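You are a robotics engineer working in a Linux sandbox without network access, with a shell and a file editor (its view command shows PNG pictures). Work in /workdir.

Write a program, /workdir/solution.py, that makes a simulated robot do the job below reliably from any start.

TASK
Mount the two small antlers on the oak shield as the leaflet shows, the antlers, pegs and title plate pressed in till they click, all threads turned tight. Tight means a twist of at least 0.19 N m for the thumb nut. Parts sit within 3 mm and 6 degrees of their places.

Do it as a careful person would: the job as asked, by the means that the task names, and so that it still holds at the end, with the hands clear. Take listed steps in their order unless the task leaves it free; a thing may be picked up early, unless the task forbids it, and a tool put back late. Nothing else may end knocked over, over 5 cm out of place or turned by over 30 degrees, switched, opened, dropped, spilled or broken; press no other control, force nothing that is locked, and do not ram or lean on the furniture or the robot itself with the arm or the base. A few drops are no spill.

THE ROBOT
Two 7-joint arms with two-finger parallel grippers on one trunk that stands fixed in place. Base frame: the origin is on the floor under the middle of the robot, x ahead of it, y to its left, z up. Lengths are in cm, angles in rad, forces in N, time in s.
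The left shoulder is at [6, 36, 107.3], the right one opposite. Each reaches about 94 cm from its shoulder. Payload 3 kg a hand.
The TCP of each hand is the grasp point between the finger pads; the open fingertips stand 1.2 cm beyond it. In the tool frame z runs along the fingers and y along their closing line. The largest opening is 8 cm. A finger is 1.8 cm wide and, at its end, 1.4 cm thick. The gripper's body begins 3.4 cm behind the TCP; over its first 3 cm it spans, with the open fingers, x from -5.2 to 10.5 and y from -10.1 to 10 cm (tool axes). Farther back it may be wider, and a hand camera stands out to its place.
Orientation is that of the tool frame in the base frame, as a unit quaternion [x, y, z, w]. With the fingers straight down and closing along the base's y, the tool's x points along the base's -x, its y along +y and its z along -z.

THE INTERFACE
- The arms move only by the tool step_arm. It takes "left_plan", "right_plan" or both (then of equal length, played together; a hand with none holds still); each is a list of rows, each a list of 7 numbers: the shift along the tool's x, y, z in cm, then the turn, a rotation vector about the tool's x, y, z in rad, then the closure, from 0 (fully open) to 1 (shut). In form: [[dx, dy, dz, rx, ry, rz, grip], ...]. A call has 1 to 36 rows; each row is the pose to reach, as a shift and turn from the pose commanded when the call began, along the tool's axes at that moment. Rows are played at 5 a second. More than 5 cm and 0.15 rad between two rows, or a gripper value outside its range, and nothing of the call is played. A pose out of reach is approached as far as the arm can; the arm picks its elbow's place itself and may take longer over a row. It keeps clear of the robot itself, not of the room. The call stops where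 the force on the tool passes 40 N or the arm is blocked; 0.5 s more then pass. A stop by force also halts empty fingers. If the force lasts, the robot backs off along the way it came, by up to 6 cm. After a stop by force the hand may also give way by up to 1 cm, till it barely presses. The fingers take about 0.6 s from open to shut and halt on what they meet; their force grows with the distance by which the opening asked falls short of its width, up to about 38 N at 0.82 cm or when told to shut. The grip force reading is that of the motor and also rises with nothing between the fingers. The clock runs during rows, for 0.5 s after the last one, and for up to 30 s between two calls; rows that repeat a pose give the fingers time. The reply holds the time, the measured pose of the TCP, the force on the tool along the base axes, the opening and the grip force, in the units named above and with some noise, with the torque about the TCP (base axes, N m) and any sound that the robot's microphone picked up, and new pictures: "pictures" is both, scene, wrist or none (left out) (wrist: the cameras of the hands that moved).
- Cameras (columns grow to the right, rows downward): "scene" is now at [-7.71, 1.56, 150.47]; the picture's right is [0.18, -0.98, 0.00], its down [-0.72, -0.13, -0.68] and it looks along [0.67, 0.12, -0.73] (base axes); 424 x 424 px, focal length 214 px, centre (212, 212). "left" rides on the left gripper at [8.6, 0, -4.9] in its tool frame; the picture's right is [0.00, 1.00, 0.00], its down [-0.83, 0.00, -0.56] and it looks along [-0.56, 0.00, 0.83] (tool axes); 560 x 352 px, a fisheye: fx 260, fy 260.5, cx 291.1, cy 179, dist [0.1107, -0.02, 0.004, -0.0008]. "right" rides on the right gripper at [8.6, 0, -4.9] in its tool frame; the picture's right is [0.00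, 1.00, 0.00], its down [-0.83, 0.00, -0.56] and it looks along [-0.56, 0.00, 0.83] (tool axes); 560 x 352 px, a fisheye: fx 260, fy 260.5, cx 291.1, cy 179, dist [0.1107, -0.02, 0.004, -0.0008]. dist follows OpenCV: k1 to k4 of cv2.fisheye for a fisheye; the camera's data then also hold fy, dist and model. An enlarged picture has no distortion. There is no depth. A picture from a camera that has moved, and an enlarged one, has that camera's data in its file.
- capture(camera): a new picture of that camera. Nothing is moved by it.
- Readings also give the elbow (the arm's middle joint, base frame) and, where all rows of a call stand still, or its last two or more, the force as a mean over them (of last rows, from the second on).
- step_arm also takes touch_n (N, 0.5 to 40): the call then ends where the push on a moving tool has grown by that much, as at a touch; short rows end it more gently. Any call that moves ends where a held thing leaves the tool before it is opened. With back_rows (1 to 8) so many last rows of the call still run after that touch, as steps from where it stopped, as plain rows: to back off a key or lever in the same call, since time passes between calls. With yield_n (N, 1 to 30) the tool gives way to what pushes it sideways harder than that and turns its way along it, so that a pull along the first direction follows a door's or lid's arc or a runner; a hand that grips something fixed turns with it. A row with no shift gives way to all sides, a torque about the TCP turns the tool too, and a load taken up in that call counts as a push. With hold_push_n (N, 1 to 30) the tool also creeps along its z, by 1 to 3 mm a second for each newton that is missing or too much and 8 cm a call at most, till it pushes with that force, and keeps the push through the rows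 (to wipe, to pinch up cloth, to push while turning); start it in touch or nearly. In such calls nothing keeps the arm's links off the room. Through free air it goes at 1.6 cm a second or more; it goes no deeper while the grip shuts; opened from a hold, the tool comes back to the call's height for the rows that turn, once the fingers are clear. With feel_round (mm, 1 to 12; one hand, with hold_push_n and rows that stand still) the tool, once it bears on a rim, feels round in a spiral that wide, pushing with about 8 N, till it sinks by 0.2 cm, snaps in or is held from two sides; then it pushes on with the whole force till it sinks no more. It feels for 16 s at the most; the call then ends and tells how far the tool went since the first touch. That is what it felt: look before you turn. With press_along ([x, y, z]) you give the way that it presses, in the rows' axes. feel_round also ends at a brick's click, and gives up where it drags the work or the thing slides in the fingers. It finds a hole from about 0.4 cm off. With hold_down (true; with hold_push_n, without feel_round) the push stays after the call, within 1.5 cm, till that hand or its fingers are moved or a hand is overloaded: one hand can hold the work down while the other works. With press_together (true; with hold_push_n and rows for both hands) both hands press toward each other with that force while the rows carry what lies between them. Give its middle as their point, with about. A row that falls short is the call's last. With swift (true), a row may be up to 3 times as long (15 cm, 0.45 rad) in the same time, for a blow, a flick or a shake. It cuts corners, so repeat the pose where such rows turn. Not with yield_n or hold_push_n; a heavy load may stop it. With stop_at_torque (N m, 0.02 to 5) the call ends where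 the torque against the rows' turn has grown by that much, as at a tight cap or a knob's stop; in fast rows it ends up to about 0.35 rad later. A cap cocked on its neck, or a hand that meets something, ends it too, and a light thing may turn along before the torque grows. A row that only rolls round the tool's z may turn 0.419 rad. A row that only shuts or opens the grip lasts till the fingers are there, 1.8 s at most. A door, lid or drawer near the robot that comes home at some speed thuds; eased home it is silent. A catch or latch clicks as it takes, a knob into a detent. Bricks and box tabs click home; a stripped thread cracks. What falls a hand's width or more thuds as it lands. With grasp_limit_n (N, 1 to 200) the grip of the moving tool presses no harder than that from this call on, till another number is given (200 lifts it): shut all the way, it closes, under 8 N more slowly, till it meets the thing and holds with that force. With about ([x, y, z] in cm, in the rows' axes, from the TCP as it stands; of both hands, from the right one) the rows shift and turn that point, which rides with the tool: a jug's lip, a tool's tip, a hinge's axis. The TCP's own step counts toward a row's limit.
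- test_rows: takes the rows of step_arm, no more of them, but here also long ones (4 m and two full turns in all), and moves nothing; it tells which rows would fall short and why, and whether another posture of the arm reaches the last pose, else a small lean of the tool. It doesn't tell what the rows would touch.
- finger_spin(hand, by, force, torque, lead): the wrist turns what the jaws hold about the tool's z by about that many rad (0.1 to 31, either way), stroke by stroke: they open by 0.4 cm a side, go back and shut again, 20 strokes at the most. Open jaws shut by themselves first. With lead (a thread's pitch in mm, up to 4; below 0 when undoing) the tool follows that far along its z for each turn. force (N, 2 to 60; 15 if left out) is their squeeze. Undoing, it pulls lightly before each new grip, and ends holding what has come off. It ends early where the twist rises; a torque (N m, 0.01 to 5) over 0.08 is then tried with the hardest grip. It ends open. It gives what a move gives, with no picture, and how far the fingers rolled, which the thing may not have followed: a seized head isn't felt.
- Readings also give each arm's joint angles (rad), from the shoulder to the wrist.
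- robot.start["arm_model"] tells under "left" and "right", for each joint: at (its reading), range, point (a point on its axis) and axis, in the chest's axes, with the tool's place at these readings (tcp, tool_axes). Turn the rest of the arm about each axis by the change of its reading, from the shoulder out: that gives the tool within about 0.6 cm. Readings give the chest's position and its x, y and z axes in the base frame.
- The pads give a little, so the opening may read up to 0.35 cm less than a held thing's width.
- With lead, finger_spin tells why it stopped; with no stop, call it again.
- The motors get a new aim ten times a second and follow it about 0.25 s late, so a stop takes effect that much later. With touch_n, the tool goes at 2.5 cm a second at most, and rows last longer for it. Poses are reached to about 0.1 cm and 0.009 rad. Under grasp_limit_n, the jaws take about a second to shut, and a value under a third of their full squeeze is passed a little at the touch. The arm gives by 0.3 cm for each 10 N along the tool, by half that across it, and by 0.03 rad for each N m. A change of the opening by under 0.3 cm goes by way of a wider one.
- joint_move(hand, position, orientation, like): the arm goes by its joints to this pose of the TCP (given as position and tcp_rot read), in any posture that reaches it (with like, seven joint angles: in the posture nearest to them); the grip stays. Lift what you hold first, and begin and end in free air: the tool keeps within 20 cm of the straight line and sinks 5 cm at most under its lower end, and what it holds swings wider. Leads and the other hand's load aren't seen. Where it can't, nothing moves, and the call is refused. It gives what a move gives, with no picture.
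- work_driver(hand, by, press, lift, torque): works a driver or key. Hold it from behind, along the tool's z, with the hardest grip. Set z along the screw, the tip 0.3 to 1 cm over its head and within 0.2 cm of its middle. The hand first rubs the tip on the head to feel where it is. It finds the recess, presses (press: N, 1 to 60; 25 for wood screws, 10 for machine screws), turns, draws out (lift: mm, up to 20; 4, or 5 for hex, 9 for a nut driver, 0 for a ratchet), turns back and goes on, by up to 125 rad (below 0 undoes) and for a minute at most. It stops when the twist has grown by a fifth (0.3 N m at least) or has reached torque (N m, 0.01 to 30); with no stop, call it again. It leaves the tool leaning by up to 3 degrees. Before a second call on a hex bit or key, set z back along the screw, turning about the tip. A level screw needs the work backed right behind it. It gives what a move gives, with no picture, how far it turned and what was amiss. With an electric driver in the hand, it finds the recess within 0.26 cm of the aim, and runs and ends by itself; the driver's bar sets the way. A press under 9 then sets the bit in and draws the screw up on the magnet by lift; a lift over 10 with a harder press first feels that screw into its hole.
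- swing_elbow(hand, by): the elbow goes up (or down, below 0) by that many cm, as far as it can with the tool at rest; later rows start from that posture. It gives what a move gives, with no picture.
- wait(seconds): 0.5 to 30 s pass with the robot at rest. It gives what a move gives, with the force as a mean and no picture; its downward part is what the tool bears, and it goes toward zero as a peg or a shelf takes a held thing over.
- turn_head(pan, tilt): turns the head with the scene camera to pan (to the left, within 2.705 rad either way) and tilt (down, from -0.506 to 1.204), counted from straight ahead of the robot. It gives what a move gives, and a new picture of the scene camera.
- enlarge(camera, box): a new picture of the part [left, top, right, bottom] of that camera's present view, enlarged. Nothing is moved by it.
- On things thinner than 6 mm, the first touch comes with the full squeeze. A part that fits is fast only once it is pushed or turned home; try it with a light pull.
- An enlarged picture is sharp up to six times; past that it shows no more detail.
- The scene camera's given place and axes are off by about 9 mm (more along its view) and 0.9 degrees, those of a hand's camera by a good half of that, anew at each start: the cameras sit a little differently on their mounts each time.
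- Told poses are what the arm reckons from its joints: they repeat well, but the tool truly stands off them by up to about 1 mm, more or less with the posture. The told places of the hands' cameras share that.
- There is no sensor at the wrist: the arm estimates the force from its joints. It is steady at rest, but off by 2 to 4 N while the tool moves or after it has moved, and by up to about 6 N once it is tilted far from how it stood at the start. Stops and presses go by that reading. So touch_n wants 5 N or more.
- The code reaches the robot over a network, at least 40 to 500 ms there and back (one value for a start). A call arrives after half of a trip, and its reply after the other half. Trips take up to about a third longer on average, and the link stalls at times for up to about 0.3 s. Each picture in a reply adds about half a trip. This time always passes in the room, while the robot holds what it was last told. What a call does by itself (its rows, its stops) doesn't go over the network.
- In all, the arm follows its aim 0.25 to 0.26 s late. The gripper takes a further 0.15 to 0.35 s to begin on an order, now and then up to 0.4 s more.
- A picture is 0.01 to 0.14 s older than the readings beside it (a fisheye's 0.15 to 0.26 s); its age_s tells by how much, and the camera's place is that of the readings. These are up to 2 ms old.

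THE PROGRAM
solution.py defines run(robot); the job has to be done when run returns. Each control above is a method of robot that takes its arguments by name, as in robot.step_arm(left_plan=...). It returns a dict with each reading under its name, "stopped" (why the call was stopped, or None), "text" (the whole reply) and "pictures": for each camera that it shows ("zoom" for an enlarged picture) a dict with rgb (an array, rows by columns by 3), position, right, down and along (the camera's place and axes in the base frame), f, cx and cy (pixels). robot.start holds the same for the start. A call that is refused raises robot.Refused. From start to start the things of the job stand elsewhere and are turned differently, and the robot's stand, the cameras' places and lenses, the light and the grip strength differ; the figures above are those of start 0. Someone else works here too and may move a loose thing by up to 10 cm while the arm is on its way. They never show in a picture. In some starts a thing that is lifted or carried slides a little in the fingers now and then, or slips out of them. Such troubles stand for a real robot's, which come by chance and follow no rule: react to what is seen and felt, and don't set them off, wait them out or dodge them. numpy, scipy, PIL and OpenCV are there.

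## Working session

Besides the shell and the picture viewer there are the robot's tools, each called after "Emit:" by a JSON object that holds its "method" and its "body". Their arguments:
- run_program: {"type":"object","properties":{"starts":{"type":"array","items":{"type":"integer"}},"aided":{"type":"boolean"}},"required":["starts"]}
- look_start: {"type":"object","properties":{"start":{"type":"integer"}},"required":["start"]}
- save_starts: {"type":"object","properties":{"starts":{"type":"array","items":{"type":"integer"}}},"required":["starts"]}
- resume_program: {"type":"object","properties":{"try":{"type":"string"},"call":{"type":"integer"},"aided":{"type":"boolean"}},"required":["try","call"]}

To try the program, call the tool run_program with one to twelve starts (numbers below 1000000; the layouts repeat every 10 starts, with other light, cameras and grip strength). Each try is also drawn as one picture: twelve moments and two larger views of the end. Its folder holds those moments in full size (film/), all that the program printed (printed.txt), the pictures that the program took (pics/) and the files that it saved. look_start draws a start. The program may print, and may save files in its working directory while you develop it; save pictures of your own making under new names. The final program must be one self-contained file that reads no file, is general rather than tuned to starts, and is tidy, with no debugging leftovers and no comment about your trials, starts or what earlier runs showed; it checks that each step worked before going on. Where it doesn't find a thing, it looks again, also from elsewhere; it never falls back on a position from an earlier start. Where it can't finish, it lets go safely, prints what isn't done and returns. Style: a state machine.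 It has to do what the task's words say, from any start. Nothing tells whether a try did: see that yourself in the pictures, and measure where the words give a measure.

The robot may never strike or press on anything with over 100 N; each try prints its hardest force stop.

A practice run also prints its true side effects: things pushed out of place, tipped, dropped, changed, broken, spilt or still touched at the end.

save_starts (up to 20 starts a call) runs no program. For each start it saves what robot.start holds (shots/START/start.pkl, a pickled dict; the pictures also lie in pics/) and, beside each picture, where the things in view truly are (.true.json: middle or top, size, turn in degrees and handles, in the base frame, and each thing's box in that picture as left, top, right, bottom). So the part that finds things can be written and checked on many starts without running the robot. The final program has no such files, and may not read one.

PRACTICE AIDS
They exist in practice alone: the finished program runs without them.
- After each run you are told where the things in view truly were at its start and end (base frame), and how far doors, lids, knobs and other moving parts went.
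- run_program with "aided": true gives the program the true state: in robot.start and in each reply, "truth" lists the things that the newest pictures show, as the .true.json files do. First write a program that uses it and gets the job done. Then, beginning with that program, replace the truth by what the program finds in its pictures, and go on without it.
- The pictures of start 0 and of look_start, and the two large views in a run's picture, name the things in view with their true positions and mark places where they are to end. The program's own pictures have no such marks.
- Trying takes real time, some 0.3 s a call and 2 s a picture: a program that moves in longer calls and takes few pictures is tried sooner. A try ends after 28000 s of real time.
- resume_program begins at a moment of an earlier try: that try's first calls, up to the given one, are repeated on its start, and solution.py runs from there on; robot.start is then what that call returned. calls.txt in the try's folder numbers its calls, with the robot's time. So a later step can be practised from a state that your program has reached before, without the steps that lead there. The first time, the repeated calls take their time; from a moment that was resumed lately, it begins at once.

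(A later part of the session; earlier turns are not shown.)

```bash
cd /workdir/dev; cat s1_base.py s4_arm.py s5_plan.py
```

```text
import re
from functools import cached_property, lru_cache
from itertools import chain, islice, product

import numpy as np
import cv2
from numpy.linalg import norm
from scipy.interpolate import CubicSpline
from scipy.ndimage import distance_transform_edt, maximum_filter
from scipy.optimize import least_squares
from scipy.spatial import ConvexHull
from scipy.spatial.transform import Rotation

# ---------------------------------------------------------------- geometry

UP = np.array([0.0, 0.0, 1.0])
DOWN = np.diag([-1.0, 1.0, -1.0])


def unit(v):
    v = np.asarray(v, float)
    return v / np.maximum(norm(v, axis=-1, keepdims=True), 1e-12)


def rot(x=0.0, y=0.0, z=0.0):
    return cv2.Rodrigues(np.array([x, y, z], float))[0]


def rotvec(R):
    return Rotation.from_matrix(R).as_rotvec()


def frame(p=(0, 0, 0), R=np.eye(3)):
    T = np.eye(4)
    T[:3, :3], T[:3, 3] = R, p
    return T


def flat(x, y, z, yaw=0.0):
    return frame((x, y, z), rot(z=yaw))


def twist(v):
    return frame(v[:3], rot(*v[3:]))


def inv(T):
    return frame(-T[:3, :3].T @ T[:3, 3], T[:3, :3].T)


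def apply(T, P):
    return np.asarray(P, float) @ T[:3, :3].T + T[:3, 3]


def shifted(T, d):
    return frame(T[:3, 3] + np.asarray(d, float), T[:3, :3])


def yaw_of(T):
    return float(np.arctan2(T[1, 0], T[0, 0]))


def tilt_of(T):
    return float(np.arccos(np.clip(T[2, 2], -1, 1)))


def lying(T, z):
    """The pose T made level at the height z."""
    return flat(T[0, 3], T[1, 3], z, yaw_of(T))


def wrap(a):
    return (a + np.pi) % (2 * np.pi) - np.pi


def swing(a, b):
    """The smallest rotation that takes direction a to direction b."""
    axis = np.cross(a, b)
    return rot(*(unit(axis) * np.arctan2(norm(axis), np.dot(a, b))))


def gap(A, B):
    """Distance and angle between two poses."""
    return norm(A[:3, 3] - B[:3, 3]), norm(rotvec(A[:3, :3].T @ B[:3, :3]))


# ---------------------------------------------------------------- arms

def hand_pose(p, yaw, lean=(0.0, 0.0, 0.0)):
    """The tool pointing down with its camera behind it, seen along yaw, then turned by lean."""
    return frame(p, rot(*lean) @ rot(z=yaw) @ DOWN)


class Arm:
    """One arm with its gripper and camera."""

    def __init__(self, robot, side, reply):
        self.robot, self.side = robot, side
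        self.sign = 1 if side == 'left' else -1
        self.shoulder = np.array(reply['chest position']) + [6.0, 36.0 * self.sign, 0.0]
        self.camera = Camera()
        self.grip = 0.0
        self.load = None            # the thing that it holds
        self.grasp = None           # the tool's pose in the frame of that thing
        self.clicked = False        # whether a catch was heard to take, and not to give since
        self.read(reply)

    @property
    def pose(self):
        return shifted(self.told, self.camera.rise * UP)

    def read(self, reply):
        side = self.side
        if side + '_position' in reply:
            self.told = frame(reply[side + '_position'], Rotation.from_quat(reply[side + '_tcp_rot']).as_matrix())
            self.width = reply[side + '_width']
            self.wound = self.sign * (reply[side + '_joint angles'][6] + np.pi / 4)
        for sound in re.findall(r'\b(snap|click|pop)\b', ' '.join(re.findall('heard:.*', reply['text']))):
            self.clicked = sound != 'pop'
        if self.load:
            self.load.pose = self.pose @ inv(self.grasp)
            if 'left the tool' in reply['text']:
                self.load = None
        return reply

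    def hold(self, thing, T):
        """Notes that the thing, which stands at T, is in the hand."""
        self.load, self.grasp, thing.pose = thing, inv(T) @ self.pose, T

    def bearing(self, p, z):
        """The yaw at which a hand at p that points along z has its wrist in the middle of its range."""
        angle = np.arctan2(p[..., 1] - self.shoulder[1], p[..., 0] - self.shoulder[0])
        return angle - self.sign * np.pi / 4 + z[..., 0] * np.sin(angle) - z[..., 1] * np.cos(angle)

    def roll(self, T):
        x, z = T[..., :3, 0], T[..., :3, 2]
        back = x - (z - UP) * x[..., 2:] / np.minimum(z[..., 2:] - 1, -1e-6)
        return wrap(np.arctan2(-back[..., 1], -back[..., 0]) - self.bearing(T[..., :3, 3], z))

    def wrist(self, T):
        """The middle of the wrist for tool poses, and the axis that it bends about."""
        z = T[..., :3, 2]
        flange = T[..., :3, 3] - 20.7 * z
        axis = unit(np.cross(z, self.shoulder - flange))
        return flange + 8.8 * np.cross(axis, z), axis

    def strain(self, T):
        """How awkward tool poses are: infinite where they are out of reach."""
        lean, roll = np.arccos(np.clip(-T[..., 2, 2], -1, 1)), np.abs(self.roll(T))
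        stretch = norm(self.wrist(T)[0] - self.shoulder, axis=-1)
        cost = (2.5 * lean ** 2 + np.interp(stretch, [68.5, 71.0, 71.65], [0, 0.7, 5])
                + np.interp(roll, [0, 2.4, 2.7, 3.08], [0, 0.1, 0.5, 4]))
        return np.where((lean < 0.9) & (roll < 3.08) & (stretch < 71.65), cost, np.inf)

    def way(self, poses, pace):
        """Poses on the way through the given ones, each of which is repeated, with the wrist kept in its range."""
        way, roll = [self.pose], self.wound
        for B in poses:
            A = way[-1]
            lean_a, lean_b = (rotvec(swing(-UP, T[:3, 2])) for T in (A, B))
            start = roll + wrap(self.roll(A) - roll)
            shift, turn = gap(A, B)
            roll = start + wrap(self.roll(B) - start) if turn < 0.4 else self.roll(B)
            n = int(max(shift / pace, 1.1 * max(turn, abs(roll - start)) / 0.14)) + 1
            while True:
                leg = [A]
                for t in np.arange(1, n + 1) / n:
                    p, lean = A[:3, 3] + t * (B[:3, 3] - A[:3, 3]), lean_a + t * (lean_b - lean_a)
                    leg.append(hand_pose(p, start + t * (roll - start) + self.bearing(p, -rot(*lean)[:, 2]), lean))
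                if max(gap(a, b)[1] for a, b in zip(leg, leg[1:])) < 0.14:
                    break
                n += 1 + n // 8
            way += leg[1:] + [B]
        return way[1:]

    def rows(self, way):
        steps = [inv(self.pose) @ T for T in way]
        return [[*map(float, S[:3, 3]), *map(float, rotvec(S[:3, :3])), float(self.grip)] for S in steps]

    def play(self, rows, **options):
        return self.read(self.robot.step_arm(**{self.side + '_plan': rows}, **options))

    def go(self, *poses, pace=4.0, **options):
        """Moves through the poses, by pace cm a row."""
        way = self.way(poses, pace)
        while True:
            n = 1
            while n < min(36, len(way)) and gap(self.pose, way[n])[1] < 2.4:
                n += 1
            now, way = way[:n], way[n:]
            reply = self.play(self.rows(now), **options)
            if reply['stopped'] or not way:
                return reply

    def settle(self, T):
        """Moves to a pose nearby and takes out what the arm falls short."""
        reply = self.go(T, pace=2.0)
        shift, turn = gap(self.pose, T)
        if not reply['stopped'] and (shift > 0.025 or turn > 0.004):
            reply = self.go(T)
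        return reply

    def aim_jaws(self, width):
        """Sets the opening for the moves to come."""
        self.grip = float(np.clip(1 - width / 8.0, 0, 1))

    def jaws(self, width, force=200.0):
        self.aim_jaws(width)
        return self.play(self.rows([self.pose] * 2), grasp_limit_n=force)

    def feel(self, force, width):
        """Pushes straight down and feels round for a hole, in a spiral of that many mm."""
        down = [float(v) for v in -self.pose[2, :3]]
        return self.play(self.rows([self.pose] * 3), hold_push_n=force, feel_round=width, press_along=down)

    def spin(self, by, torque):
        reply = self.read(self.robot.finger_spin(hand=self.side, by=by, force=20, torque=torque, lead=1.0))
        self.aim_jaws(self.width)
        return reply

    def look(self):
        load = [(self.load.shape, inv(self.grasp))] if self.load else []
        return View(self.robot.capture(camera=self.side)['pictures'][self.side], self.camera, self.width, load)


# ---------------------------------------------------------------- grasps and room

FINGER_BOXES = np.array([((-0.9, 0.0, -0.6), (0.9, 1.4, 1.2)), ((-1.05, 0.6, -1.3), (1.05, 2.0, -0.6)),
                         ((-1.05, 1.1, -3.4), (1.05, 2.6, -1.3))])
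BODY_BOXES = np.array([((-2.0, -10.1, -4.2), (2.0, 10.1, -3.4)), ((-2.8, -10.1, -10.5), (2.8, 10.1, -4.2)),
                       ((-5.2, -1.8, -11.0), (-2.8, 1.8, -4.2)), ((2.8, -2.0, -11.0), (7.5, 2.0, -5.5)),
                       ((7.5, -1.5, -11.0), (11.0, 1.5, -4.4)), ((-4.4, -4.4, -21.0), (4.4, 4.4, -11.0))])
SPARE = 1.1         # how much wider than a thing the fingers open round it


def skin(boxes, step):
    """Points on the front faces and on the upright sides of boxes."""
    points = []
    for low, high in boxes:
        counts = np.ceil((high - low) / [step, step, 2 * step]).astype(int) + 1
        p = np.stack(np.meshgrid(*map(np.linspace, low, high, counts)), -1).reshape(-1, 3)
        points.append(p[(p[:, :2] == low[:2]).any(1) | (p == high).any(1)])
    return np.vstack(points)


FINGER_SKIN, BODY_SKIN = skin(FINGER_BOXES, 0.75), skin(BODY_BOXES, 2.0)
WRIST_SKIN = np.vstack([level(circle(5.4, n=16)[1:8], z) for z in np.linspace(-8, 8, 7)])


class Grasps:
    """Tool poses in a thing's frame, each with the width between the fingers and a cost."""

    def __init__(self, poses, widths, costs):
        self.poses, self.widths, self.costs = np.array(poses), np.array(widths), np.array(costs, float)

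    def only(self, index, costs=None):
        return Grasps(self.poses[index], self.widths[index], (self.costs if costs is None else costs)[index])


def pinches(shape, places):
    """All ways to pinch a shape at places of (middle, closing line, width, depths along the fingers, cost)."""
    rows = []
    for middle, line, width, depths, cost in places:
        start = swing(np.array([0.0, 1.0, 0.0]), unit(line)) @ DOWN
        for R in (start @ rot(y=a) @ rot(z=b) for a in np.radians(np.arange(0, 360, 5)) for b in (0, np.pi)):
            for depth in depths:
                G = frame(middle - depth * R[:, 2], R)
                x, y, z = np.abs(apply(inv(G), shape.body) + [0, 0, 100]).T - [[0], [0], [100]]
                fingers = any(((x < high[0] + 0.1) & (y > width / 2 + low[1] + 0.35) & (y < width / 2 + high[1] + 0.7)
                               & (z < high[2])).any() for low, high in FINGER_BOXES)
                if not fingers and not ((z < -3.0) & ((x < 3.3) | (y < 2.5)) & (x < 11.5) & (y < 10.6)).any():
                    rows.append((G, width, cost + 0.8 * (depth - depths[0])))
    return Grasps(*zip(*rows))


def antler_pinches(side):
    spline = CubicSpline(np.arange(len(BEAM)), np.array(BEAM) * [side, 1, 1, 1])
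    for s, cost in ((1.3, 0.0), (1.5, 0.2), (1.75, 0.7), (2.5, 4.0)):
        square = swing(UP, unit(spline(s, 1)[:3]))
        for angle in np.radians(np.arange(0, 180, 10)):
            yield spline(s)[:3], square @ [np.cos(angle), np.sin(angle), 0], 2 * spline(s)[3], (0.55,), cost


class Part:
    """How a kind of part is held and mounted."""

    def __init__(self, seats, squeeze, entry, drop, ending, places, top=None):
        self.seats = [flat(x, y, FACE + z) for x, y, z in seats]
        self.squeeze = squeeze      # the fingers' force
        self.entry = entry          # its height over its seat when it begins to go on or in
        self.drop = drop            # the greatest height over its seat at which it may be let go
        self.ending = ending        # 'rest', 'screw' or 'click'
        self.places = places        # where it is pinched
        self.top = top              # where fingers press on it: their height and their opening


def across(height, width, depths, line=(0, 1, 0), cost=0.0):
    return [(height * UP, np.array(line, float), width, depths, cost)]


def on_mount(offsets, z):
    return [(x, STUDS[0][1], z) for x, _ in offsets]


PARTS = {       # in the leaflet's order
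    'pad': Part(on_mount([(0, 0)], 0.0), 12, 5.0, 0.5, 'rest', across(0.25, 6.0, (0.55, 0.8, 1.0)), (0.5, 0.0)),
    'block': Part(on_mount([(0, 0)], 0.5), 35, 4.5, 0.3, 'rest',
                  across(1.2, 5.0, (0.45, 0.85, 1.25)) + across(1.2, 2.4, (0.0,), UP, 2.0), (2.4, 0.0)),
    'cover': Part(on_mount([(0, 0)], 2.9), 12, 2.1, 0.35, 'rest', across(0.2, 5.0, (0.65, 1.0)), (0.4, 0.0)),
    'washer': Part(on_mount(STUDS, 3.3), 15, 1.7, 0.7, 'rest', across(0.2, 2.5, (0.55, 0.8, 1.0)), (0.4, 1.0)),
    'nut': Part(on_mount(STUDS, 3.7 + THREAD), 20, 0.7, 0.1, 'screw', across(1.15, 2.4, (0.45, 0.7, 0.95))),
    'collar': Part(on_mount(BOSSES, 3.3), 20, 0.75, 0.35, 'rest', across(0.3, 3.5, (0.65, 0.95)), (0.6, 2.5)),
    'plate': Part([(0, 0, -1.2)], 30, 1.2, 0.7, 'click',
                  across(1.45, 7.2, (0.7, 1.02), (1, 0, 0)) + across(1.45, 2.4, (0.45, 0.7, 0.95))
                  + [((x, 0, 1.45), (0, 1, 0), 2.4, (0.7, 0.95), 1.2) for x in (-2.2, 2.2)], (1.7, 0.0)),
    'peg': Part([(x, y, -1.2) for x, y in PEG_HOLES], 200, 1.2, 0.0, 'click', across(5.0, 2.35, (0.1, 0.4, 0.8))
                + across(3.2, 1.3, (0.0, 0.4, 0.7), cost=4.0), (5.8, 0.0)),
    'forked antler': Part(on_mount(BOSSES[:1], 4.05), 200, 1.85, 0.0, 'click', list(antler_pinches(-1))),
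    'three-point antler': Part(on_mount(BOSSES[1:], 4.05), 200, 1.85, 0.0, 'click', list(antler_pinches(1))),
}


@lru_cache(None)
def grasps_of(kind):
    return pinches(SHAPES[kind], PARTS[kind].places)


class Room:
    """A map of how high things stand over the table, the leaflet's stand at its back included."""
    LOW, HIGH, STEP = np.array([30.0, -60.0]), np.array([125.0, 100.0]), 0.2

    def __init__(self, covers, back, floor=0.0):
        xy = grid(self.LOW, self.HIGH, self.STEP)
        self.maps = {0: (TABLE + np.clip(2.7 * (xy[..., 0] - back), floor, 45)).astype(np.float32)}
        for shape, T in covers:
            body = apply(T, shape.body)
            (a, b), (c, d) = self.cells(body.min(0) - 0.5), self.cells(body.max(0) + 0.5)
            patch = self.maps[0][a:c, b:d]
            patch[:] = np.maximum(patch, shape.heights(T, xy[a:c, b:d].reshape(-1, 2))[1].reshape(patch.shape))

    def cells(self, points):
        return np.rint((np.clip(points[..., :2], self.LOW, self.HIGH - 0.5) - self.LOW) / self.STEP).astype(np.int32)

    def lift(self, points, margin):
        """How far rows of points have to rise to be over all that stands within margin of them."""
        if margin not in self.maps:
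            size = 2 * int(round(margin / self.STEP)) + 1
            self.maps[margin] = cv2.dilate(self.maps[0], cv2.getStructuringElement(cv2.MORPH_ELLIPSE, (size, size)))
        cells = self.cells(points)
        return (self.maps[margin][cells[..., 0], cells[..., 1]] - points[..., 2]).max(-1)

    def hand_lifts(self, arm, hands, widths, spare, margins):
        """The same for a hand in each pose and for each margin, its fingers anywhere up to spare wider."""
        opening = widths[:, None] + np.minimum(spare, 8 - widths)[:, None] * (FINGER_SKIN[:, 1] > 0.7)
        finger = FINGER_SKIN + opening[..., None] * [0, 0.5, 0]
        turned, at = hands[:, :3, :3].transpose(0, 2, 1), hands[:, None, :3, 3]
        fingers = np.concatenate([finger, finger * [1, -1, 1]], 1) @ turned + at
        middle, axis = arm.wrist(hands)
        wrist = WRIST_SKIN @ np.stack([unit(np.cross(axis, UP)), np.cross(axis, unit(np.cross(axis, UP))), axis], 1)
        body = np.concatenate([BODY_SKIN @ turned + at, wrist + middle[:, None]], 1)
        return np.array([np.maximum(self.lift(fingers, m) + 0.07, self.lift(body, m + 0.6) + m + 0.1) for m in margins])


class Options:
    """What it costs an arm to hold a thing in each of some poses by each of some grasps."""

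    def __init__(self, arm, room, poses, grasps, spare=SPARE, drop=0.0):
        self.arm, self.poses, self.grasps = arm, poses, grasps
        self.hands = np.array(poses)[:, None] @ grasps.poses
        self.costs, self.lifts = arm.strain(self.hands), np.zeros(self.hands.shape[:2])
        ok = np.isfinite(self.costs)
        if ok.any():
            lifts = room.hand_lifts(arm, self.hands[ok], grasps.widths[np.nonzero(ok)[1]], spare, (0.2, 0.6, 1.2))
            lifts = np.maximum(lifts, 0)
            costs = np.where(lifts <= drop, lifts + [[1.5], [0.3], [0.0]], np.inf)
            self.costs[ok] += costs.min(0)
            self.lifts[ok] = np.take_along_axis(lifts, costs.argmin(0)[None], 0)[0]

    def onward(self, count):
        """The cheapest grasps, with the cost of this stage added to theirs."""
        costs = self.grasps.costs + self.costs.min(0)
        order = np.argsort(costs)
        return self.grasps.only(order[np.isfinite(costs[order])][:count], costs)

    def best(self):
        """The least cost, with the indices of its pose and its grasp."""
        total = self.costs + self.grasps.costs
        if not total.size:
            return np.inf, 0, 0
        i, k = np.unravel_index(np.argmin(total), total.shape)
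        return total[i, k], i, k


# ---------------------------------------------------------------- plans

NEAR = 78.6         # an upright tool works well up to this far from its shoulder


class Plan:
    """An arm takes a thing by a grasp and brings it to its seat, or else sets it down in the pose spot."""

    def __init__(self, cost, arm, grasp, width, spot=None):
        self.cost, self.arm, self.grasp, self.width, self.spot = cost, arm, grasp, width, spot


def holdable(shape, T):
    """The poses from which a shape's grasps are counted: a round one can be taken from any side."""
    return [T] if shape.turns else shape.alike(T)


def seatings(kind, T):
    """The poses in which a part is rightly in the seat T."""
    return [T] if kind == 'plate' else SHAPES[kind].alike(T)


def cheapest(plans):
    return min((plan for plan in plans if np.isfinite(plan.cost)), key=lambda plan: plan.cost, default=None)


def plan_direct(picks, room, kind, seat):
    plans = []
    for arm, grasps in picks:
        cost, _, k = Options(arm, room, seatings(kind, seat), grasps, 0.7, PARTS[kind].drop).best()
        if np.isfinite(cost):
            plans.append(Plan(cost, arm, grasps.poses[k], grasps.widths[k]))
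    return cheapest(plans)


def free_spots(room, table, shape, up, arms, ends):
    """Lists of poses in which a shape can lie free on the table, each at one place, the handiest first."""
    rest = shape.resting(up)
    rest = shifted(rest, -apply(rest, [0, 0, 0]) * [1, 1, 0])
    foot = spread(apply(rest, shape.body), 150) * [1, 1, 0]
    xy = grid(table[0] + 4, table[1] - 4, 2.5).reshape(-1, 2)
    cost = sum(0.02 * norm(xy - end[:2, 3], axis=1) for end in ends)
    cost += sum(0.2 * np.maximum(norm(xy - arm.shoulder[:2], axis=1) - NEAR + 3, 0) for arm in arms)
    cost += 0.6 * (room.lift(level(xy, TABLE)[:, None], 4.0) > 0.1)
    for x, y in xy[np.argsort(cost)]:
        poses = [flat(x, y, TABLE, yaw) for yaw in np.arange(24) * np.pi / 12]
        feet = np.array([apply(T, foot) for T in poses])
        inside = ((feet[..., :2] > table[0] + 2) & (feet[..., :2] < table[1] - 2)).all((1, 2))
        poses = [T @ rest for T, free in zip(poses, inside & (room.lift(feet, 1.6) < 0.1)) if free]
        if poses:
            yield poses


def plan_relay(picks, room, table, kind, T, up, takers):
    """The best way to set a thing down with its direction up on top, for one of the takers to go on from."""
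    shape, plans = SHAPES[kind], []
    for arm, grasps in picks:
        for taker, onward in takers:
            found = 0
            for poses in islice(free_spots(room, table, shape, up, {arm, taker}, [T]), 60):
                put = Options(arm, room, poses, grasps, 0.7, 0.15)
                if onward is not None and np.isfinite(put.best()[0]):
                    then = (Options(taker, room, poses, onward).costs + onward.costs).min(1, keepdims=True)
                    put.costs += then if shape.turns else then.min()
                cost, i, k = put.best()
                if np.isfinite(cost):
                    plans.append(Plan(cost + 0.02 * gap(T, poses[i])[0], arm, grasps.poses[k], grasps.widths[k], poses[i]))
                    found += 1
                    if found == 12:
                        break
    return cheapest(plans)


def first_holds(arms, room, kind, T, count):
    picks = [(arm, Options(arm, room, holdable(SHAPES[kind], T), grasps_of(kind)).onward(count)) for arm in arms]
    return [(arm, grasps) for arm, grasps in picks if len(grasps.costs)]


def plan_part(arms, room, table, kind, T, seat):
    """How to bring the part at T to its seat, or a step nearer to it; None if no arm can."""
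    shape, picks = SHAPES[kind], first_holds(arms, room, kind, T, 400)
    direct = plan_direct(picks, room, kind, seat)
    if direct and direct.cost < 5.0:
        return direct
    picks = [(arm, grasps.only(slice(60))) for arm, grasps in picks]
    takers = [(arm, Options(arm, room, seatings(kind, seat), grasps_of(kind), 0.7, PARTS[kind].drop).onward(40))
              for arm in arms]
    takers = sorted((pair for pair in takers if len(pair[1].costs)), key=lambda pair: pair[1].costs[0])[:1]
    relay = plan_relay(picks, room, table, kind, T, shape.ups[0], takers)
    if direct or relay:
        return relay if not direct or relay and relay.cost + 1.5 < direct.cost else direct
    usual = unit(shape.ups[0])
    for up in sorted(shape.ups[1:], key=lambda up: -unit(up) @ usual):
        if unit(up) @ usual > T[2, :3] @ usual + 0.2:
            relay = relay or plan_relay(picks, room, table, kind, T, up, [(arms[0], None)])
    return relay


def overreach(arm, shield):
    """How much farther than is good the studs stand from the arm's shoulder."""
    return np.maximum(norm(apply(shield, level(STUDS, 0))[:, :2] - arm.shoulder[:2], axis=1) - NEAR, 0)


def plan_draw(arm, shield, fixed, loose):
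    """The stud to draw the shield nearer by, the way to draw it, and the poses that the shield passes."""
    foot, options = SHAPES['shield'].body * [1, 1, 0], []
    for stud in level(STUDS, 6.3):
        toward = unit((arm.shoulder - apply(shield, stud)) * [1, 1, 0])
        for step in (0.5 * rot(z=angle) @ toward for angle in np.linspace(-0.8, 0.8, 9)):
            way, blocked = [shield], False
            for n in range(1, 25):
                at = apply(way[-1], stud)
                r = (at - apply(way[-1], [0, 1.2, 0]))[:2]
                turn = (r[0] * step[1] - r[1] * step[0]) / (55 + r @ r)
                way.append(flat(*(at + step), turn) @ flat(*-at) @ way[-1])
                if fixed.lift(apply(way[-1], foot), 0.6) > 0.1:
                    break
                blocked |= loose.lift(apply(way[-1], foot), 1.0) > 0.1
                shift, turn = gap(shield, way[-1])
                cost = overreach(arm, way[-1]).sum() + 0.1 * shift + 0.5 * turn + 0.02 * n + 0.7 * blocked
                options.append((cost, stud, n * step, list(way)))
    if not options:
        raise Trouble('the shield is hemmed in')
    return min(options, key=lambda option: option[0])[1:]
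```

```bash
cd /workdir/dev; cat s2_shapes.py s2b_kit.py
```

```text
# ---------------------------------------------------------------- shapes

def circle(r, x=0.0, y=0.0, n=32):
    a = np.arange(n) * 2 * np.pi / n
    return np.c_[x + r * np.cos(a), y + r * np.sin(a)]


def oblong(a, b, r=0.0, x=0.0, y=0.0):
    """Outline of a rectangle with half sides a and b and corners of radius r."""
    points = []
    for k, (sx, sy) in enumerate([(1, 1), (-1, 1), (-1, -1), (1, -1)]):
        for t in (np.linspace(0, 1, 7) if r else [0.5]):
            angle = (k + t) * np.pi / 2
            points.append((x + sx * (a - r) + r * np.cos(angle), y + sy * (b - r) + r * np.sin(angle)))
    return np.array(points)


def along(outline, step, least=20):
    """Evenly spread points on a closed outline, and the directions there."""
    a = np.asarray(outline, float)
    d = np.roll(a, -1, 0) - a
    length = norm(d, axis=1)
    ends = np.cumsum(length)
    n = max(least, int(ends[-1] / step))
    s = (np.arange(n) + 0.5) * ends[-1] / n
    k = np.searchsorted(ends, s)
    return a[k] + d[k] * (1 - (ends[k] - s) / length[k])[:, None], unit(d[k])


def grid(low, high, step):
    return np.stack(np.meshgrid(*[np.arange(a, b, step) for a, b in zip(low, high)], indexing='ij'), -1)


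def spread(rows, n):
    """At most n of the rows, evenly taken."""
    return rows if len(rows) <= n else rows[(np.arange(n) * 0.618034 % 1 * len(rows)).astype(int)]


def level(points, z):
    points = np.reshape(points, (-1, 2))
    return np.c_[points, np.full(len(points), float(z))]


class Shape:
    """What a kind of thing looks like and what room it takes, in its own frame."""

    def __init__(self, colour=None, turns=1):
        self.colour = colour
        self.turns = turns                  # how many turns about its z look alike; 0 if it is round
        self.edges = np.zeros((0, 13))      # point, tangent, both faces' normals, weight
        self.rings = np.zeros((0, 9))       # middle, axis, radius, slope, weight
        self.balls = np.zeros((0, 4))       # solid spheres, which hide its own edges behind them
        self.pieces = []                    # surface points of its convex pieces
        self.openings = []                  # outlines of the holes that one sees through
        self.ups = [UP]                     # its directions that can point up when it lies, the usual one first

    @cached_property
    def body(self):
        return np.vstack(self.pieces)

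    @cached_property
    def middle(self):
        return (self.body.min(0) + self.body.max(0)) / 2

    @cached_property
    def radius(self):
        return float(norm(self.body - self.middle, axis=1).max())

    @cached_property
    def hulls(self):
        """The corners and the bounding planes of each piece."""
        hulls = [ConvexHull(piece) for piece in self.pieces]
        return [(h.points[h.vertices], np.unique(h.equations.round(3), axis=0)) for h in hulls]

    def rim(self, outline, z, face=1, weight=1.0, step=0.3):
        """The upper (face 1) or lower (face -1) edge of an upright wall."""
        p, t = along(outline, step)
        n = len(p)
        rows = np.c_[level(p, z), level(t, 0), np.tile(UP * face, (n, 1)),
                     level(t[:, ::-1] * [1, -1], 0), np.full(n, weight)]
        self.edges = np.vstack([self.edges, rows])

    def hole(self, outline, z, weight=1.0, step=0.15, face=1):
        self.rim(outline[::-1], z, face, weight, step)

    def line(self, a, b, first, second, weight=1.0, n=16):
        a, b = np.array(a, float), np.array(b, float)
        p = a + np.linspace(0.06, 0.94, n)[:, None] * (b - a)
        self.edges = np.vstack([self.edges, np.c_[p, np.tile(np.r_[unit(b - a), first, second, weight], (n, 1))]])

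    def prism(self, outline, low, high, step=0.7):
        wall = np.vstack([along(outline, step, 8)[0], outline[::1 + len(outline) // 20]])
        cap = [p for p in grid(wall.min(0) + step, wall.max(0), 1.4 * step).reshape(-1, 2)
               if cv2.pointPolygonTest(outline.astype(np.float32), tuple(map(float, p)), False) > 0]
        levels = np.linspace(low, high, 2 + int((high - low) / step))
        self.pieces.append(np.vstack([level(wall, z) for z in levels] + [level(cap, high)]))

    def lathe(self, profile, x=0.0, y=0.0, weight=1.0, step=0.15):
        """The side of an upright turned shape with a profile of (height, radius)."""
        for (z0, r0), (z1, r1) in zip(profile[:-1], profile[1:]):
            n = int(round((z1 - z0) / step))
            for t in (np.arange(n) + 0.5) / max(n, 1):
                row = [x, y, z0 + t * (z1 - z0), 0, 0, 1, r0 + t * (r1 - r0), (r1 - r0) / (z1 - z0), weight]
                self.rings = np.vstack([self.rings, row])

    def tube(self, knots, weight=1.0, each=6):
        """A smooth tapering tube through knots of (x, y, z, radius)."""
        spline = CubicSpline(np.arange(len(knots)), np.asarray(knots, float))
        s = np.linspace(0, len(knots) - 1, each * (len(knots) - 1) + 1)
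        p, d = spline(s), spline(s, 1)
        speed = norm(d[:, :3], axis=1)
        self.rings = np.vstack([self.rings, np.c_[p[:, :3], unit(d[:, :3]), p[:, 3], d[:, 3] / speed,
                                                  np.full(len(s), weight)]])
        self.balls = np.vstack([self.balls, p])
        for k in range(0, len(s) - 1, each):
            self.pieces.append(np.vstack([q[:3] + q[3] * level(circle(1, n=8), 0) @ swing(UP, unit(t[:3])).T
                                          for q, t in zip(p[k:k + each + 1:2], d[k::2])]))

    def contour(self, eye):
        """Points and tangents of the edges seen from eye, with weights that are 0 where hidden."""
        e, r = self.edges, self.rings
        view = unit(eye - e[:, :3])
        seen = np.maximum((view * e[:, 6:9]).sum(1), (view * e[:, 9:12]).sum(1)) > 0.06
        points, tangents, weights = [e[:, :3]], [e[:, 3:6]], [e[:, 12] * seen]
        w = eye - r[:, :3]
        height = (w * r[:, 3:6]).sum(1)
        across = w - height[:, None] * r[:, 3:6]
        cos = (r[:, 6] + r[:, 7] * height) / np.maximum(norm(across, axis=1), 1e-6)
        seen, cos = np.abs(cos) < 0.97, np.clip(cos, -1, 1)[:, None]
        u = unit(across)
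        for side in (-1, 1):
            out = cos * u + side * np.sqrt(1 - cos ** 2) * np.cross(r[:, 3:6], u)
            p = r[:, :3] + r[:, 6:7] * out
            points.append(p)
            tangents.append(unit(np.cross(out - r[:, 7:8] * r[:, 3:6], eye - p)))
            weights.append(r[:, 8] * seen)
        points, tangents, weights = np.vstack(points), np.vstack(tangents), np.concatenate(weights)
        if len(self.balls):
            to = self.balls[:, :3] - eye
            rays = points - eye
            far = norm(rays, axis=1, keepdims=True)
            depth = (rays / far) @ to.T
            miss = (to ** 2).sum(1) - depth ** 2 + np.maximum(depth - far, 0) ** 2
            weights = weights * ~(miss < (0.9 * self.balls[:, 3]) ** 2).any(1)
        return points, tangents, weights

    def pierce(self, points, rays, margin=0.0):
        """The shares of their lengths at which rays from the points enter and leave it; 1 and 0 if they miss."""
        first, last = np.ones(len(points)), np.zeros(len(points))
        t = np.clip(((self.middle - points) * rays).sum(1) / (rays ** 2).sum(1), 0, 1)
        near = np.flatnonzero(norm(points + t[:, None] * rays - self.middle, axis=1) < self.radius + margin)
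        for _, planes in self.hulls if len(near) else ():
            rate = rays[near] @ planes[:, :3].T + 1e-9
            cut = (margin - planes[:, 3] - points[near] @ planes[:, :3].T) / rate
            enter, leave = np.where(rate < 0, cut, 0).max(1), np.where(rate > 0, cut, 1).min(1)
            hit = enter < leave
            first[near[hit]] = np.minimum(first[near[hit]], enter[hit])
            last[near[hit]] = np.maximum(last[near[hit]], leave[hit])
        return first, last

    def hides(self, T, points, eye, margin):
        """Which of the points it hides from eye when it stands at T."""
        first, last = self.pierce(apply(inv(T), points), (eye - points) @ T[:3, :3], margin)
        return first < last

    def heights(self, T, xy, margin=0.0):
        """The heights of its underside and its top over places xy; high and low where it is not."""
        low, tall = -20.0, 200.0
        first, last = self.pierce(apply(inv(T), level(xy, low)), np.tile(tall * T[2, :3], (len(xy), 1)), margin)
        return low + tall * first, low + tall * last

    def alike(self, T):
        """The poses that look the same as T."""
        n = self.turns or 24
        return [T @ flat(0, 0, 0, 2 * np.pi * k / n) for k in range(n)]

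    def apart(self, A, B):
        """How far its points lie apart between two poses, as far as one can tell."""
        points = spread(self.body, 12)
        return min(norm(apply(A, points) - apply(T, points), axis=1).max() for T in self.alike(B))

    def resting(self, up):
        """Its pose on a support at height 0 when its own direction up points upward."""
        R = swing(unit(up), UP) if up[2] > -0.999 else DOWN
        return frame((0, 0, -(self.body @ R[2]).min()), R)

    def stencil(self, T):
        """Points on its top with the height of its underside there, and points just beside it."""
        body = apply(T, self.body)
        low, high = body.min(0)[:2] - 1.3, body.max(0)[:2] + 1.3
        xy = grid(low, high, 0.15)
        under, top = (h.reshape(xy.shape[:2]) for h in self.heights(T, xy.reshape(-1, 2)))
        mask = top > under
        for outline in self.openings if T[2, 2] ** 2 > 0.9 else ():
            outline = apply(T, outline)[:, :2]
            mask &= norm(xy - outline.mean(0), axis=2) > norm(outline[0] - outline.mean(0))
        away, nearest = distance_transform_edt(~mask, 0.15, return_indices=True)
        inner = np.dstack([xy, top, under])[distance_transform_edt(mask, 0.15) > 0.25]
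        outer = np.dstack([xy, maximum_filter(top, 5)[tuple(nearest)]])[(away > 0.45) & (away < 0.8)]
        return spread(inner, 70), spread(outer, 50)
# ---------------------------------------------------------------- the kit, in cm

TABLE = 74.0
FACE = 2.0
STUDS = [(-6.2, 6.3), (6.2, 6.3)]
STUD_TOP = 7.0
THREAD = 0.6        # how far a nut has to be screwed down
PEG_HOLES = [(-6.2, -3.7), (6.2, -3.7), (0.0, -7.2)]
PLATE_HOLES = [(-2.8, 0.0), (2.8, 0.0)]
BOSSES = [(-2.25, 0.0), (2.25, 0.0)]
SHIELD_HALF = [(0, -11.7), (4.1, -10.3), (7.5, -8.0), (9.9, -4.8), (11.15, -1.0), (11.45, 4.0),
               (11.45, 10.2), (9.5, 12.0), (4.0, 12.9), (0, 13.2)]
PEG_PROFILE = [(0.0, 0.48), (1.2, 0.48), (1.21, 0.9), (1.8, 0.9), (2.25, 0.63), (4.1, 0.66),
               (4.6, 1.2), (5.4, 1.2), (5.65, 0.95), (5.8, 0.4)]
BEAM = [(0.03, 0.03, 1.0, 1.22), (0.18, 0.26, 1.88, 1.11), (0.92, 1.05, 3.36, 1.04), (2.65, 2.59, 4.79, 0.97),
        (4.99, 4.78, 5.73, 0.92), (7.22, 8.51, 6.6, 0.72), (6.87, 12.02, 7.78, 0.4), (6.14, 13.52, 8.54, 0.17)]
TINE = [(4.29, 6.57, 6.31, 0.62), (3.57, 8.26, 6.68, 0.46), (2.67, 10.12, 6.93, 0.2)]
BROW = [(0.93, 2.76, 4.43, 0.52), (0.53, 3.96, 4.75, 0.37), (0.09, 5.1, 4.89, 0.19)]
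TENON = (0.48, 1.85)
LETTERING = np.array([[' .:+#'.index(shade) for shade in row] for row in (     # on the plate, in cells of 1 by 1.5 mm
    '  .......  ...    ..   ....                              ',
    ' .++:::+#+:#++++:++::::+#+:. .+++#::++..:.:+:...:++::.   ',
    ' .##:..+#::##+#+:+#+:..:#:.   +#+#+:#+....+#:   .###+.   ',
    ' .##:..+#::####+.::++:.:#:    +#:+#:##:...+#:   .####+.  ',
    ' .++...:+::++:++:::::..:+:.  .:+:++.:++::..::::.:++::+:  ',
    '                  ..                                     ')], np.float32)


def make_shield():
    s = Shape('oak')
    outline = np.array(SHIELD_HALF + [(-x, y) for x, y in SHIELD_HALF[-2:0:-1]])
    s.rim(outline, FACE, step=0.4)
    s.rim(outline, 0.0, -1, 0.3, 0.8)
    for x, y in PEG_HOLES:
        s.hole(circle(0.52, x, y), FACE)
    for x, y in PLATE_HOLES:
        s.hole(circle(0.26, x, y), FACE, 0.6)
    s.prism(outline, 0, FACE, 1.0)
    for x, y in STUDS:
        s.lathe([(FACE + 0.2, 0.3), (STUD_TOP - 0.1, 0.3)], x, y, 0.7, 0.2)
        s.prism(circle(0.3, x, y, 8), FACE, STUD_TOP)
    return s


def make_sheet(colour, a, b, r, thick, windows=()):
    s = Shape(colour, 2)
    outline = oblong(a, b, r)
    s.rim(outline, thick)
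    s.rim(outline, 0.0, -1, 0.4, 0.5)
    for x, _ in STUDS:
        s.hole(circle(0.355, x), thick, 2.0, 0.08)
    for x, _ in windows:
        s.hole(circle(1.13, x), thick, 1.0, 0.2)
    s.prism(outline, 0, thick)
    return s


def make_block():
    s = Shape('walnut', 2)
    outline = oblong(8.08, 2.48, 1.65)
    s.rim(outline, 2.36, 1, 0.6)
    s.rim(outline, 0.15, -1, 0.3, 0.5)
    for x, _ in STUDS:
        s.hole(circle(0.35, x), 2.4, 2.0, 0.08)
    for x, _ in BOSSES:
        s.hole(oblong(0.52, 0.52, 0, x), 3.55, 2.0, 0.12)
        s.prism(circle(1.05, x), 2.4, 3.55)
    s.prism(outline, 0, 2.4)
    s.ups += [(0, 1, 0), -UP]
    return s


def make_ring(colour, outer, inner, thick):
    s = Shape(colour, 0)
    s.rim(circle(outer, n=64), thick, step=0.12)
    s.rim(circle(outer, n=64), 0.0, -1, 0.25, 0.15)
    s.hole(circle(inner, n=48), thick, step=0.1)
    s.prism(circle(outer), 0, thick)
    s.openings.append(level(circle(inner), thick))
    return s


def make_nut():
    s = Shape('brass', 0)
    s.rim(circle(1.17, n=64), 1.6, step=0.12)
    s.rim(circle(1.2, n=64), 0.62, -1, 0.6, 0.15)
    s.hole(circle(0.3), 1.6, 1.5, 0.07)
    s.lathe([(0.65, 1.21), (1.5, 1.21)], weight=0.6)
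    s.prism(circle(1.22), 0.6, 1.6)
    s.prism(circle(0.7), 0, 0.6)
    s.ups += [(0, 0.77, 0.64), (0, 1, 0), -UP]
    return s


def make_plate():
    s = Shape('gilt', 2)
    s.rim(oblong(3.59, 1.19), 1.7, step=0.12)
    s.prism(oblong(3.6, 1.2), 1.2, 1.7)
    for x, _ in PLATE_HOLES:
        s.prism(circle(0.22, x, 0, 8), 0, 1.2)
    s.ups += [(0, 0.775, 0.632), (0, -0.775, 0.632), -UP]
    return s


def make_peg():
    s = Shape('walnut', 0)
    s.lathe(PEG_PROFILE, step=0.1)
    s.rim(circle(0.48), 0.0, -1, 0.3, 0.1)
    s.rim(circle(0.9), 1.2, -1, 1.5, 0.1)
    s.rim(circle(1.2), 4.6, -1, 0.6, 0.2)
    s.rim(circle(1.17), 5.5, 1, 0.2, 0.2)
    s.balls = np.array([(0, 0, z, r) for z, r in ((1.7, 0.75), (2.3, 0.63), (2.9, 0.64), (3.5, 0.65), (4.1, 0.7))]
                       + [(x, y, 5.0, 0.55) for x, y in circle(0.62, n=12)]
                       + [(x, y, 1.5, 0.32) for x, y in circle(0.58, n=14)] + [(0, 0, 5.0, 0.85)])
    for r, low, high in ((0.48, 0, 1.2), (0.9, 1.2, 2.0), (0.66, 2.0, 4.4), (1.2, 4.4, 5.7)):
        s.prism(circle(r, n=12), low, high)
    s.ups += [(0, 0.996, 0.088)]
    return s


def make_antler(side, tines):
    """side is 1 for the antler that spreads toward its own +x, -1 for its mirror image."""
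    s = Shape('bone')
    for knots in [BEAM] + tines:
        s.tube(np.array(knots) * [side, 1, 1, 1])
    h, length = TENON
    sides = [np.array(n, float) for n in ((1, 0, 0), (0, 1, 0), (-1, 0, 0), (0, -1, 0))]
    for a, b in zip(sides, sides[1:] + sides[:1]):
        corner = h * (a + b)
        s.line(corner - length * UP, corner, a, b, 2.0, 20)
        s.line(corner - length * UP, h * (a - b) - length * UP, a, -UP, 2.0, 10)
    burr = circle(1.47, n=48)
    out = level(unit(burr), 0)
    s.edges = np.vstack([s.edges, np.c_[level(burr, 0.25), np.cross(UP, out), unit(out - 2 * UP), unit(out + 0.7 * UP),
                                        np.ones(len(burr))]])
    s.balls = np.vstack([s.balls, [(x, y, 0.35, 0.38) for x, y in circle(1.05, n=20)], [(0, 0, 0.6, 0.7)]])
    s.prism(oblong(h, h), -length, 0)
    s.prism(circle(1.5), 0, 0.6)
    s.ups = [(x * side, y, z) for x, y, z in ((0.284, -0.673, 0.683), (0.75, -0.56, 0.33), (0.38, 0.16, -0.91),
                                              (-0.05, 0.56, -0.83), (-0.68, 0.72, -0.1))]
    return s


def make_board():
    s = Shape('pine')
    outline = oblong(12.5, 5.5, 0.4)
    s.rim(outline, 1.6, step=0.4)
    s.rim(outline, 0.0, -1, 0.3, 0.8)
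    for x, r in ((-9.5, 0.57), (-4.0, 0.57), (1.5, 0.57), (5.0, 0.33), (10.6, 0.33)):
        s.hole(circle(r, x, 3.0), 1.6)
    s.prism(outline, 0, 1.6)
    s.prism(oblong(12.0, 0.7, 0, 0, -2.8), 1.6, 2.3)
    return s


def make_tray():
    s = Shape('pine', 2)
    s.rim(oblong(10.0, 7.5), 0.4, step=0.4)
    s.prism(oblong(10.0, 7.5), 0, 0.4)
    for x in (-4.5, 4.5):
        s.rim(oblong(0.4, 7.5, 0, x), 1.6, 1, 0.5)
        s.prism(oblong(0.4, 7.5, 0, x), 0.4, 1.6)
    return s


SHAPES = {
    'shield': make_shield(), 'board': make_board(), 'tray': make_tray(),
    'pad': make_sheet('felt', 9.3, 3.0, 2.05, 0.5), 'cover': make_sheet('oak', 8.1, 2.5, 1.65, 0.4, BOSSES),
    'block': make_block(), 'washer': make_ring('steel', 1.25, 0.335, 0.4),
    'collar': make_ring('brass', 1.74, 1.11, 0.6), 'nut': make_nut(), 'plate': make_plate(), 'peg': make_peg(),
    'forked antler': make_antler(-1, [TINE]), 'three-point antler': make_antler(1, [TINE, BROW]),
}
```

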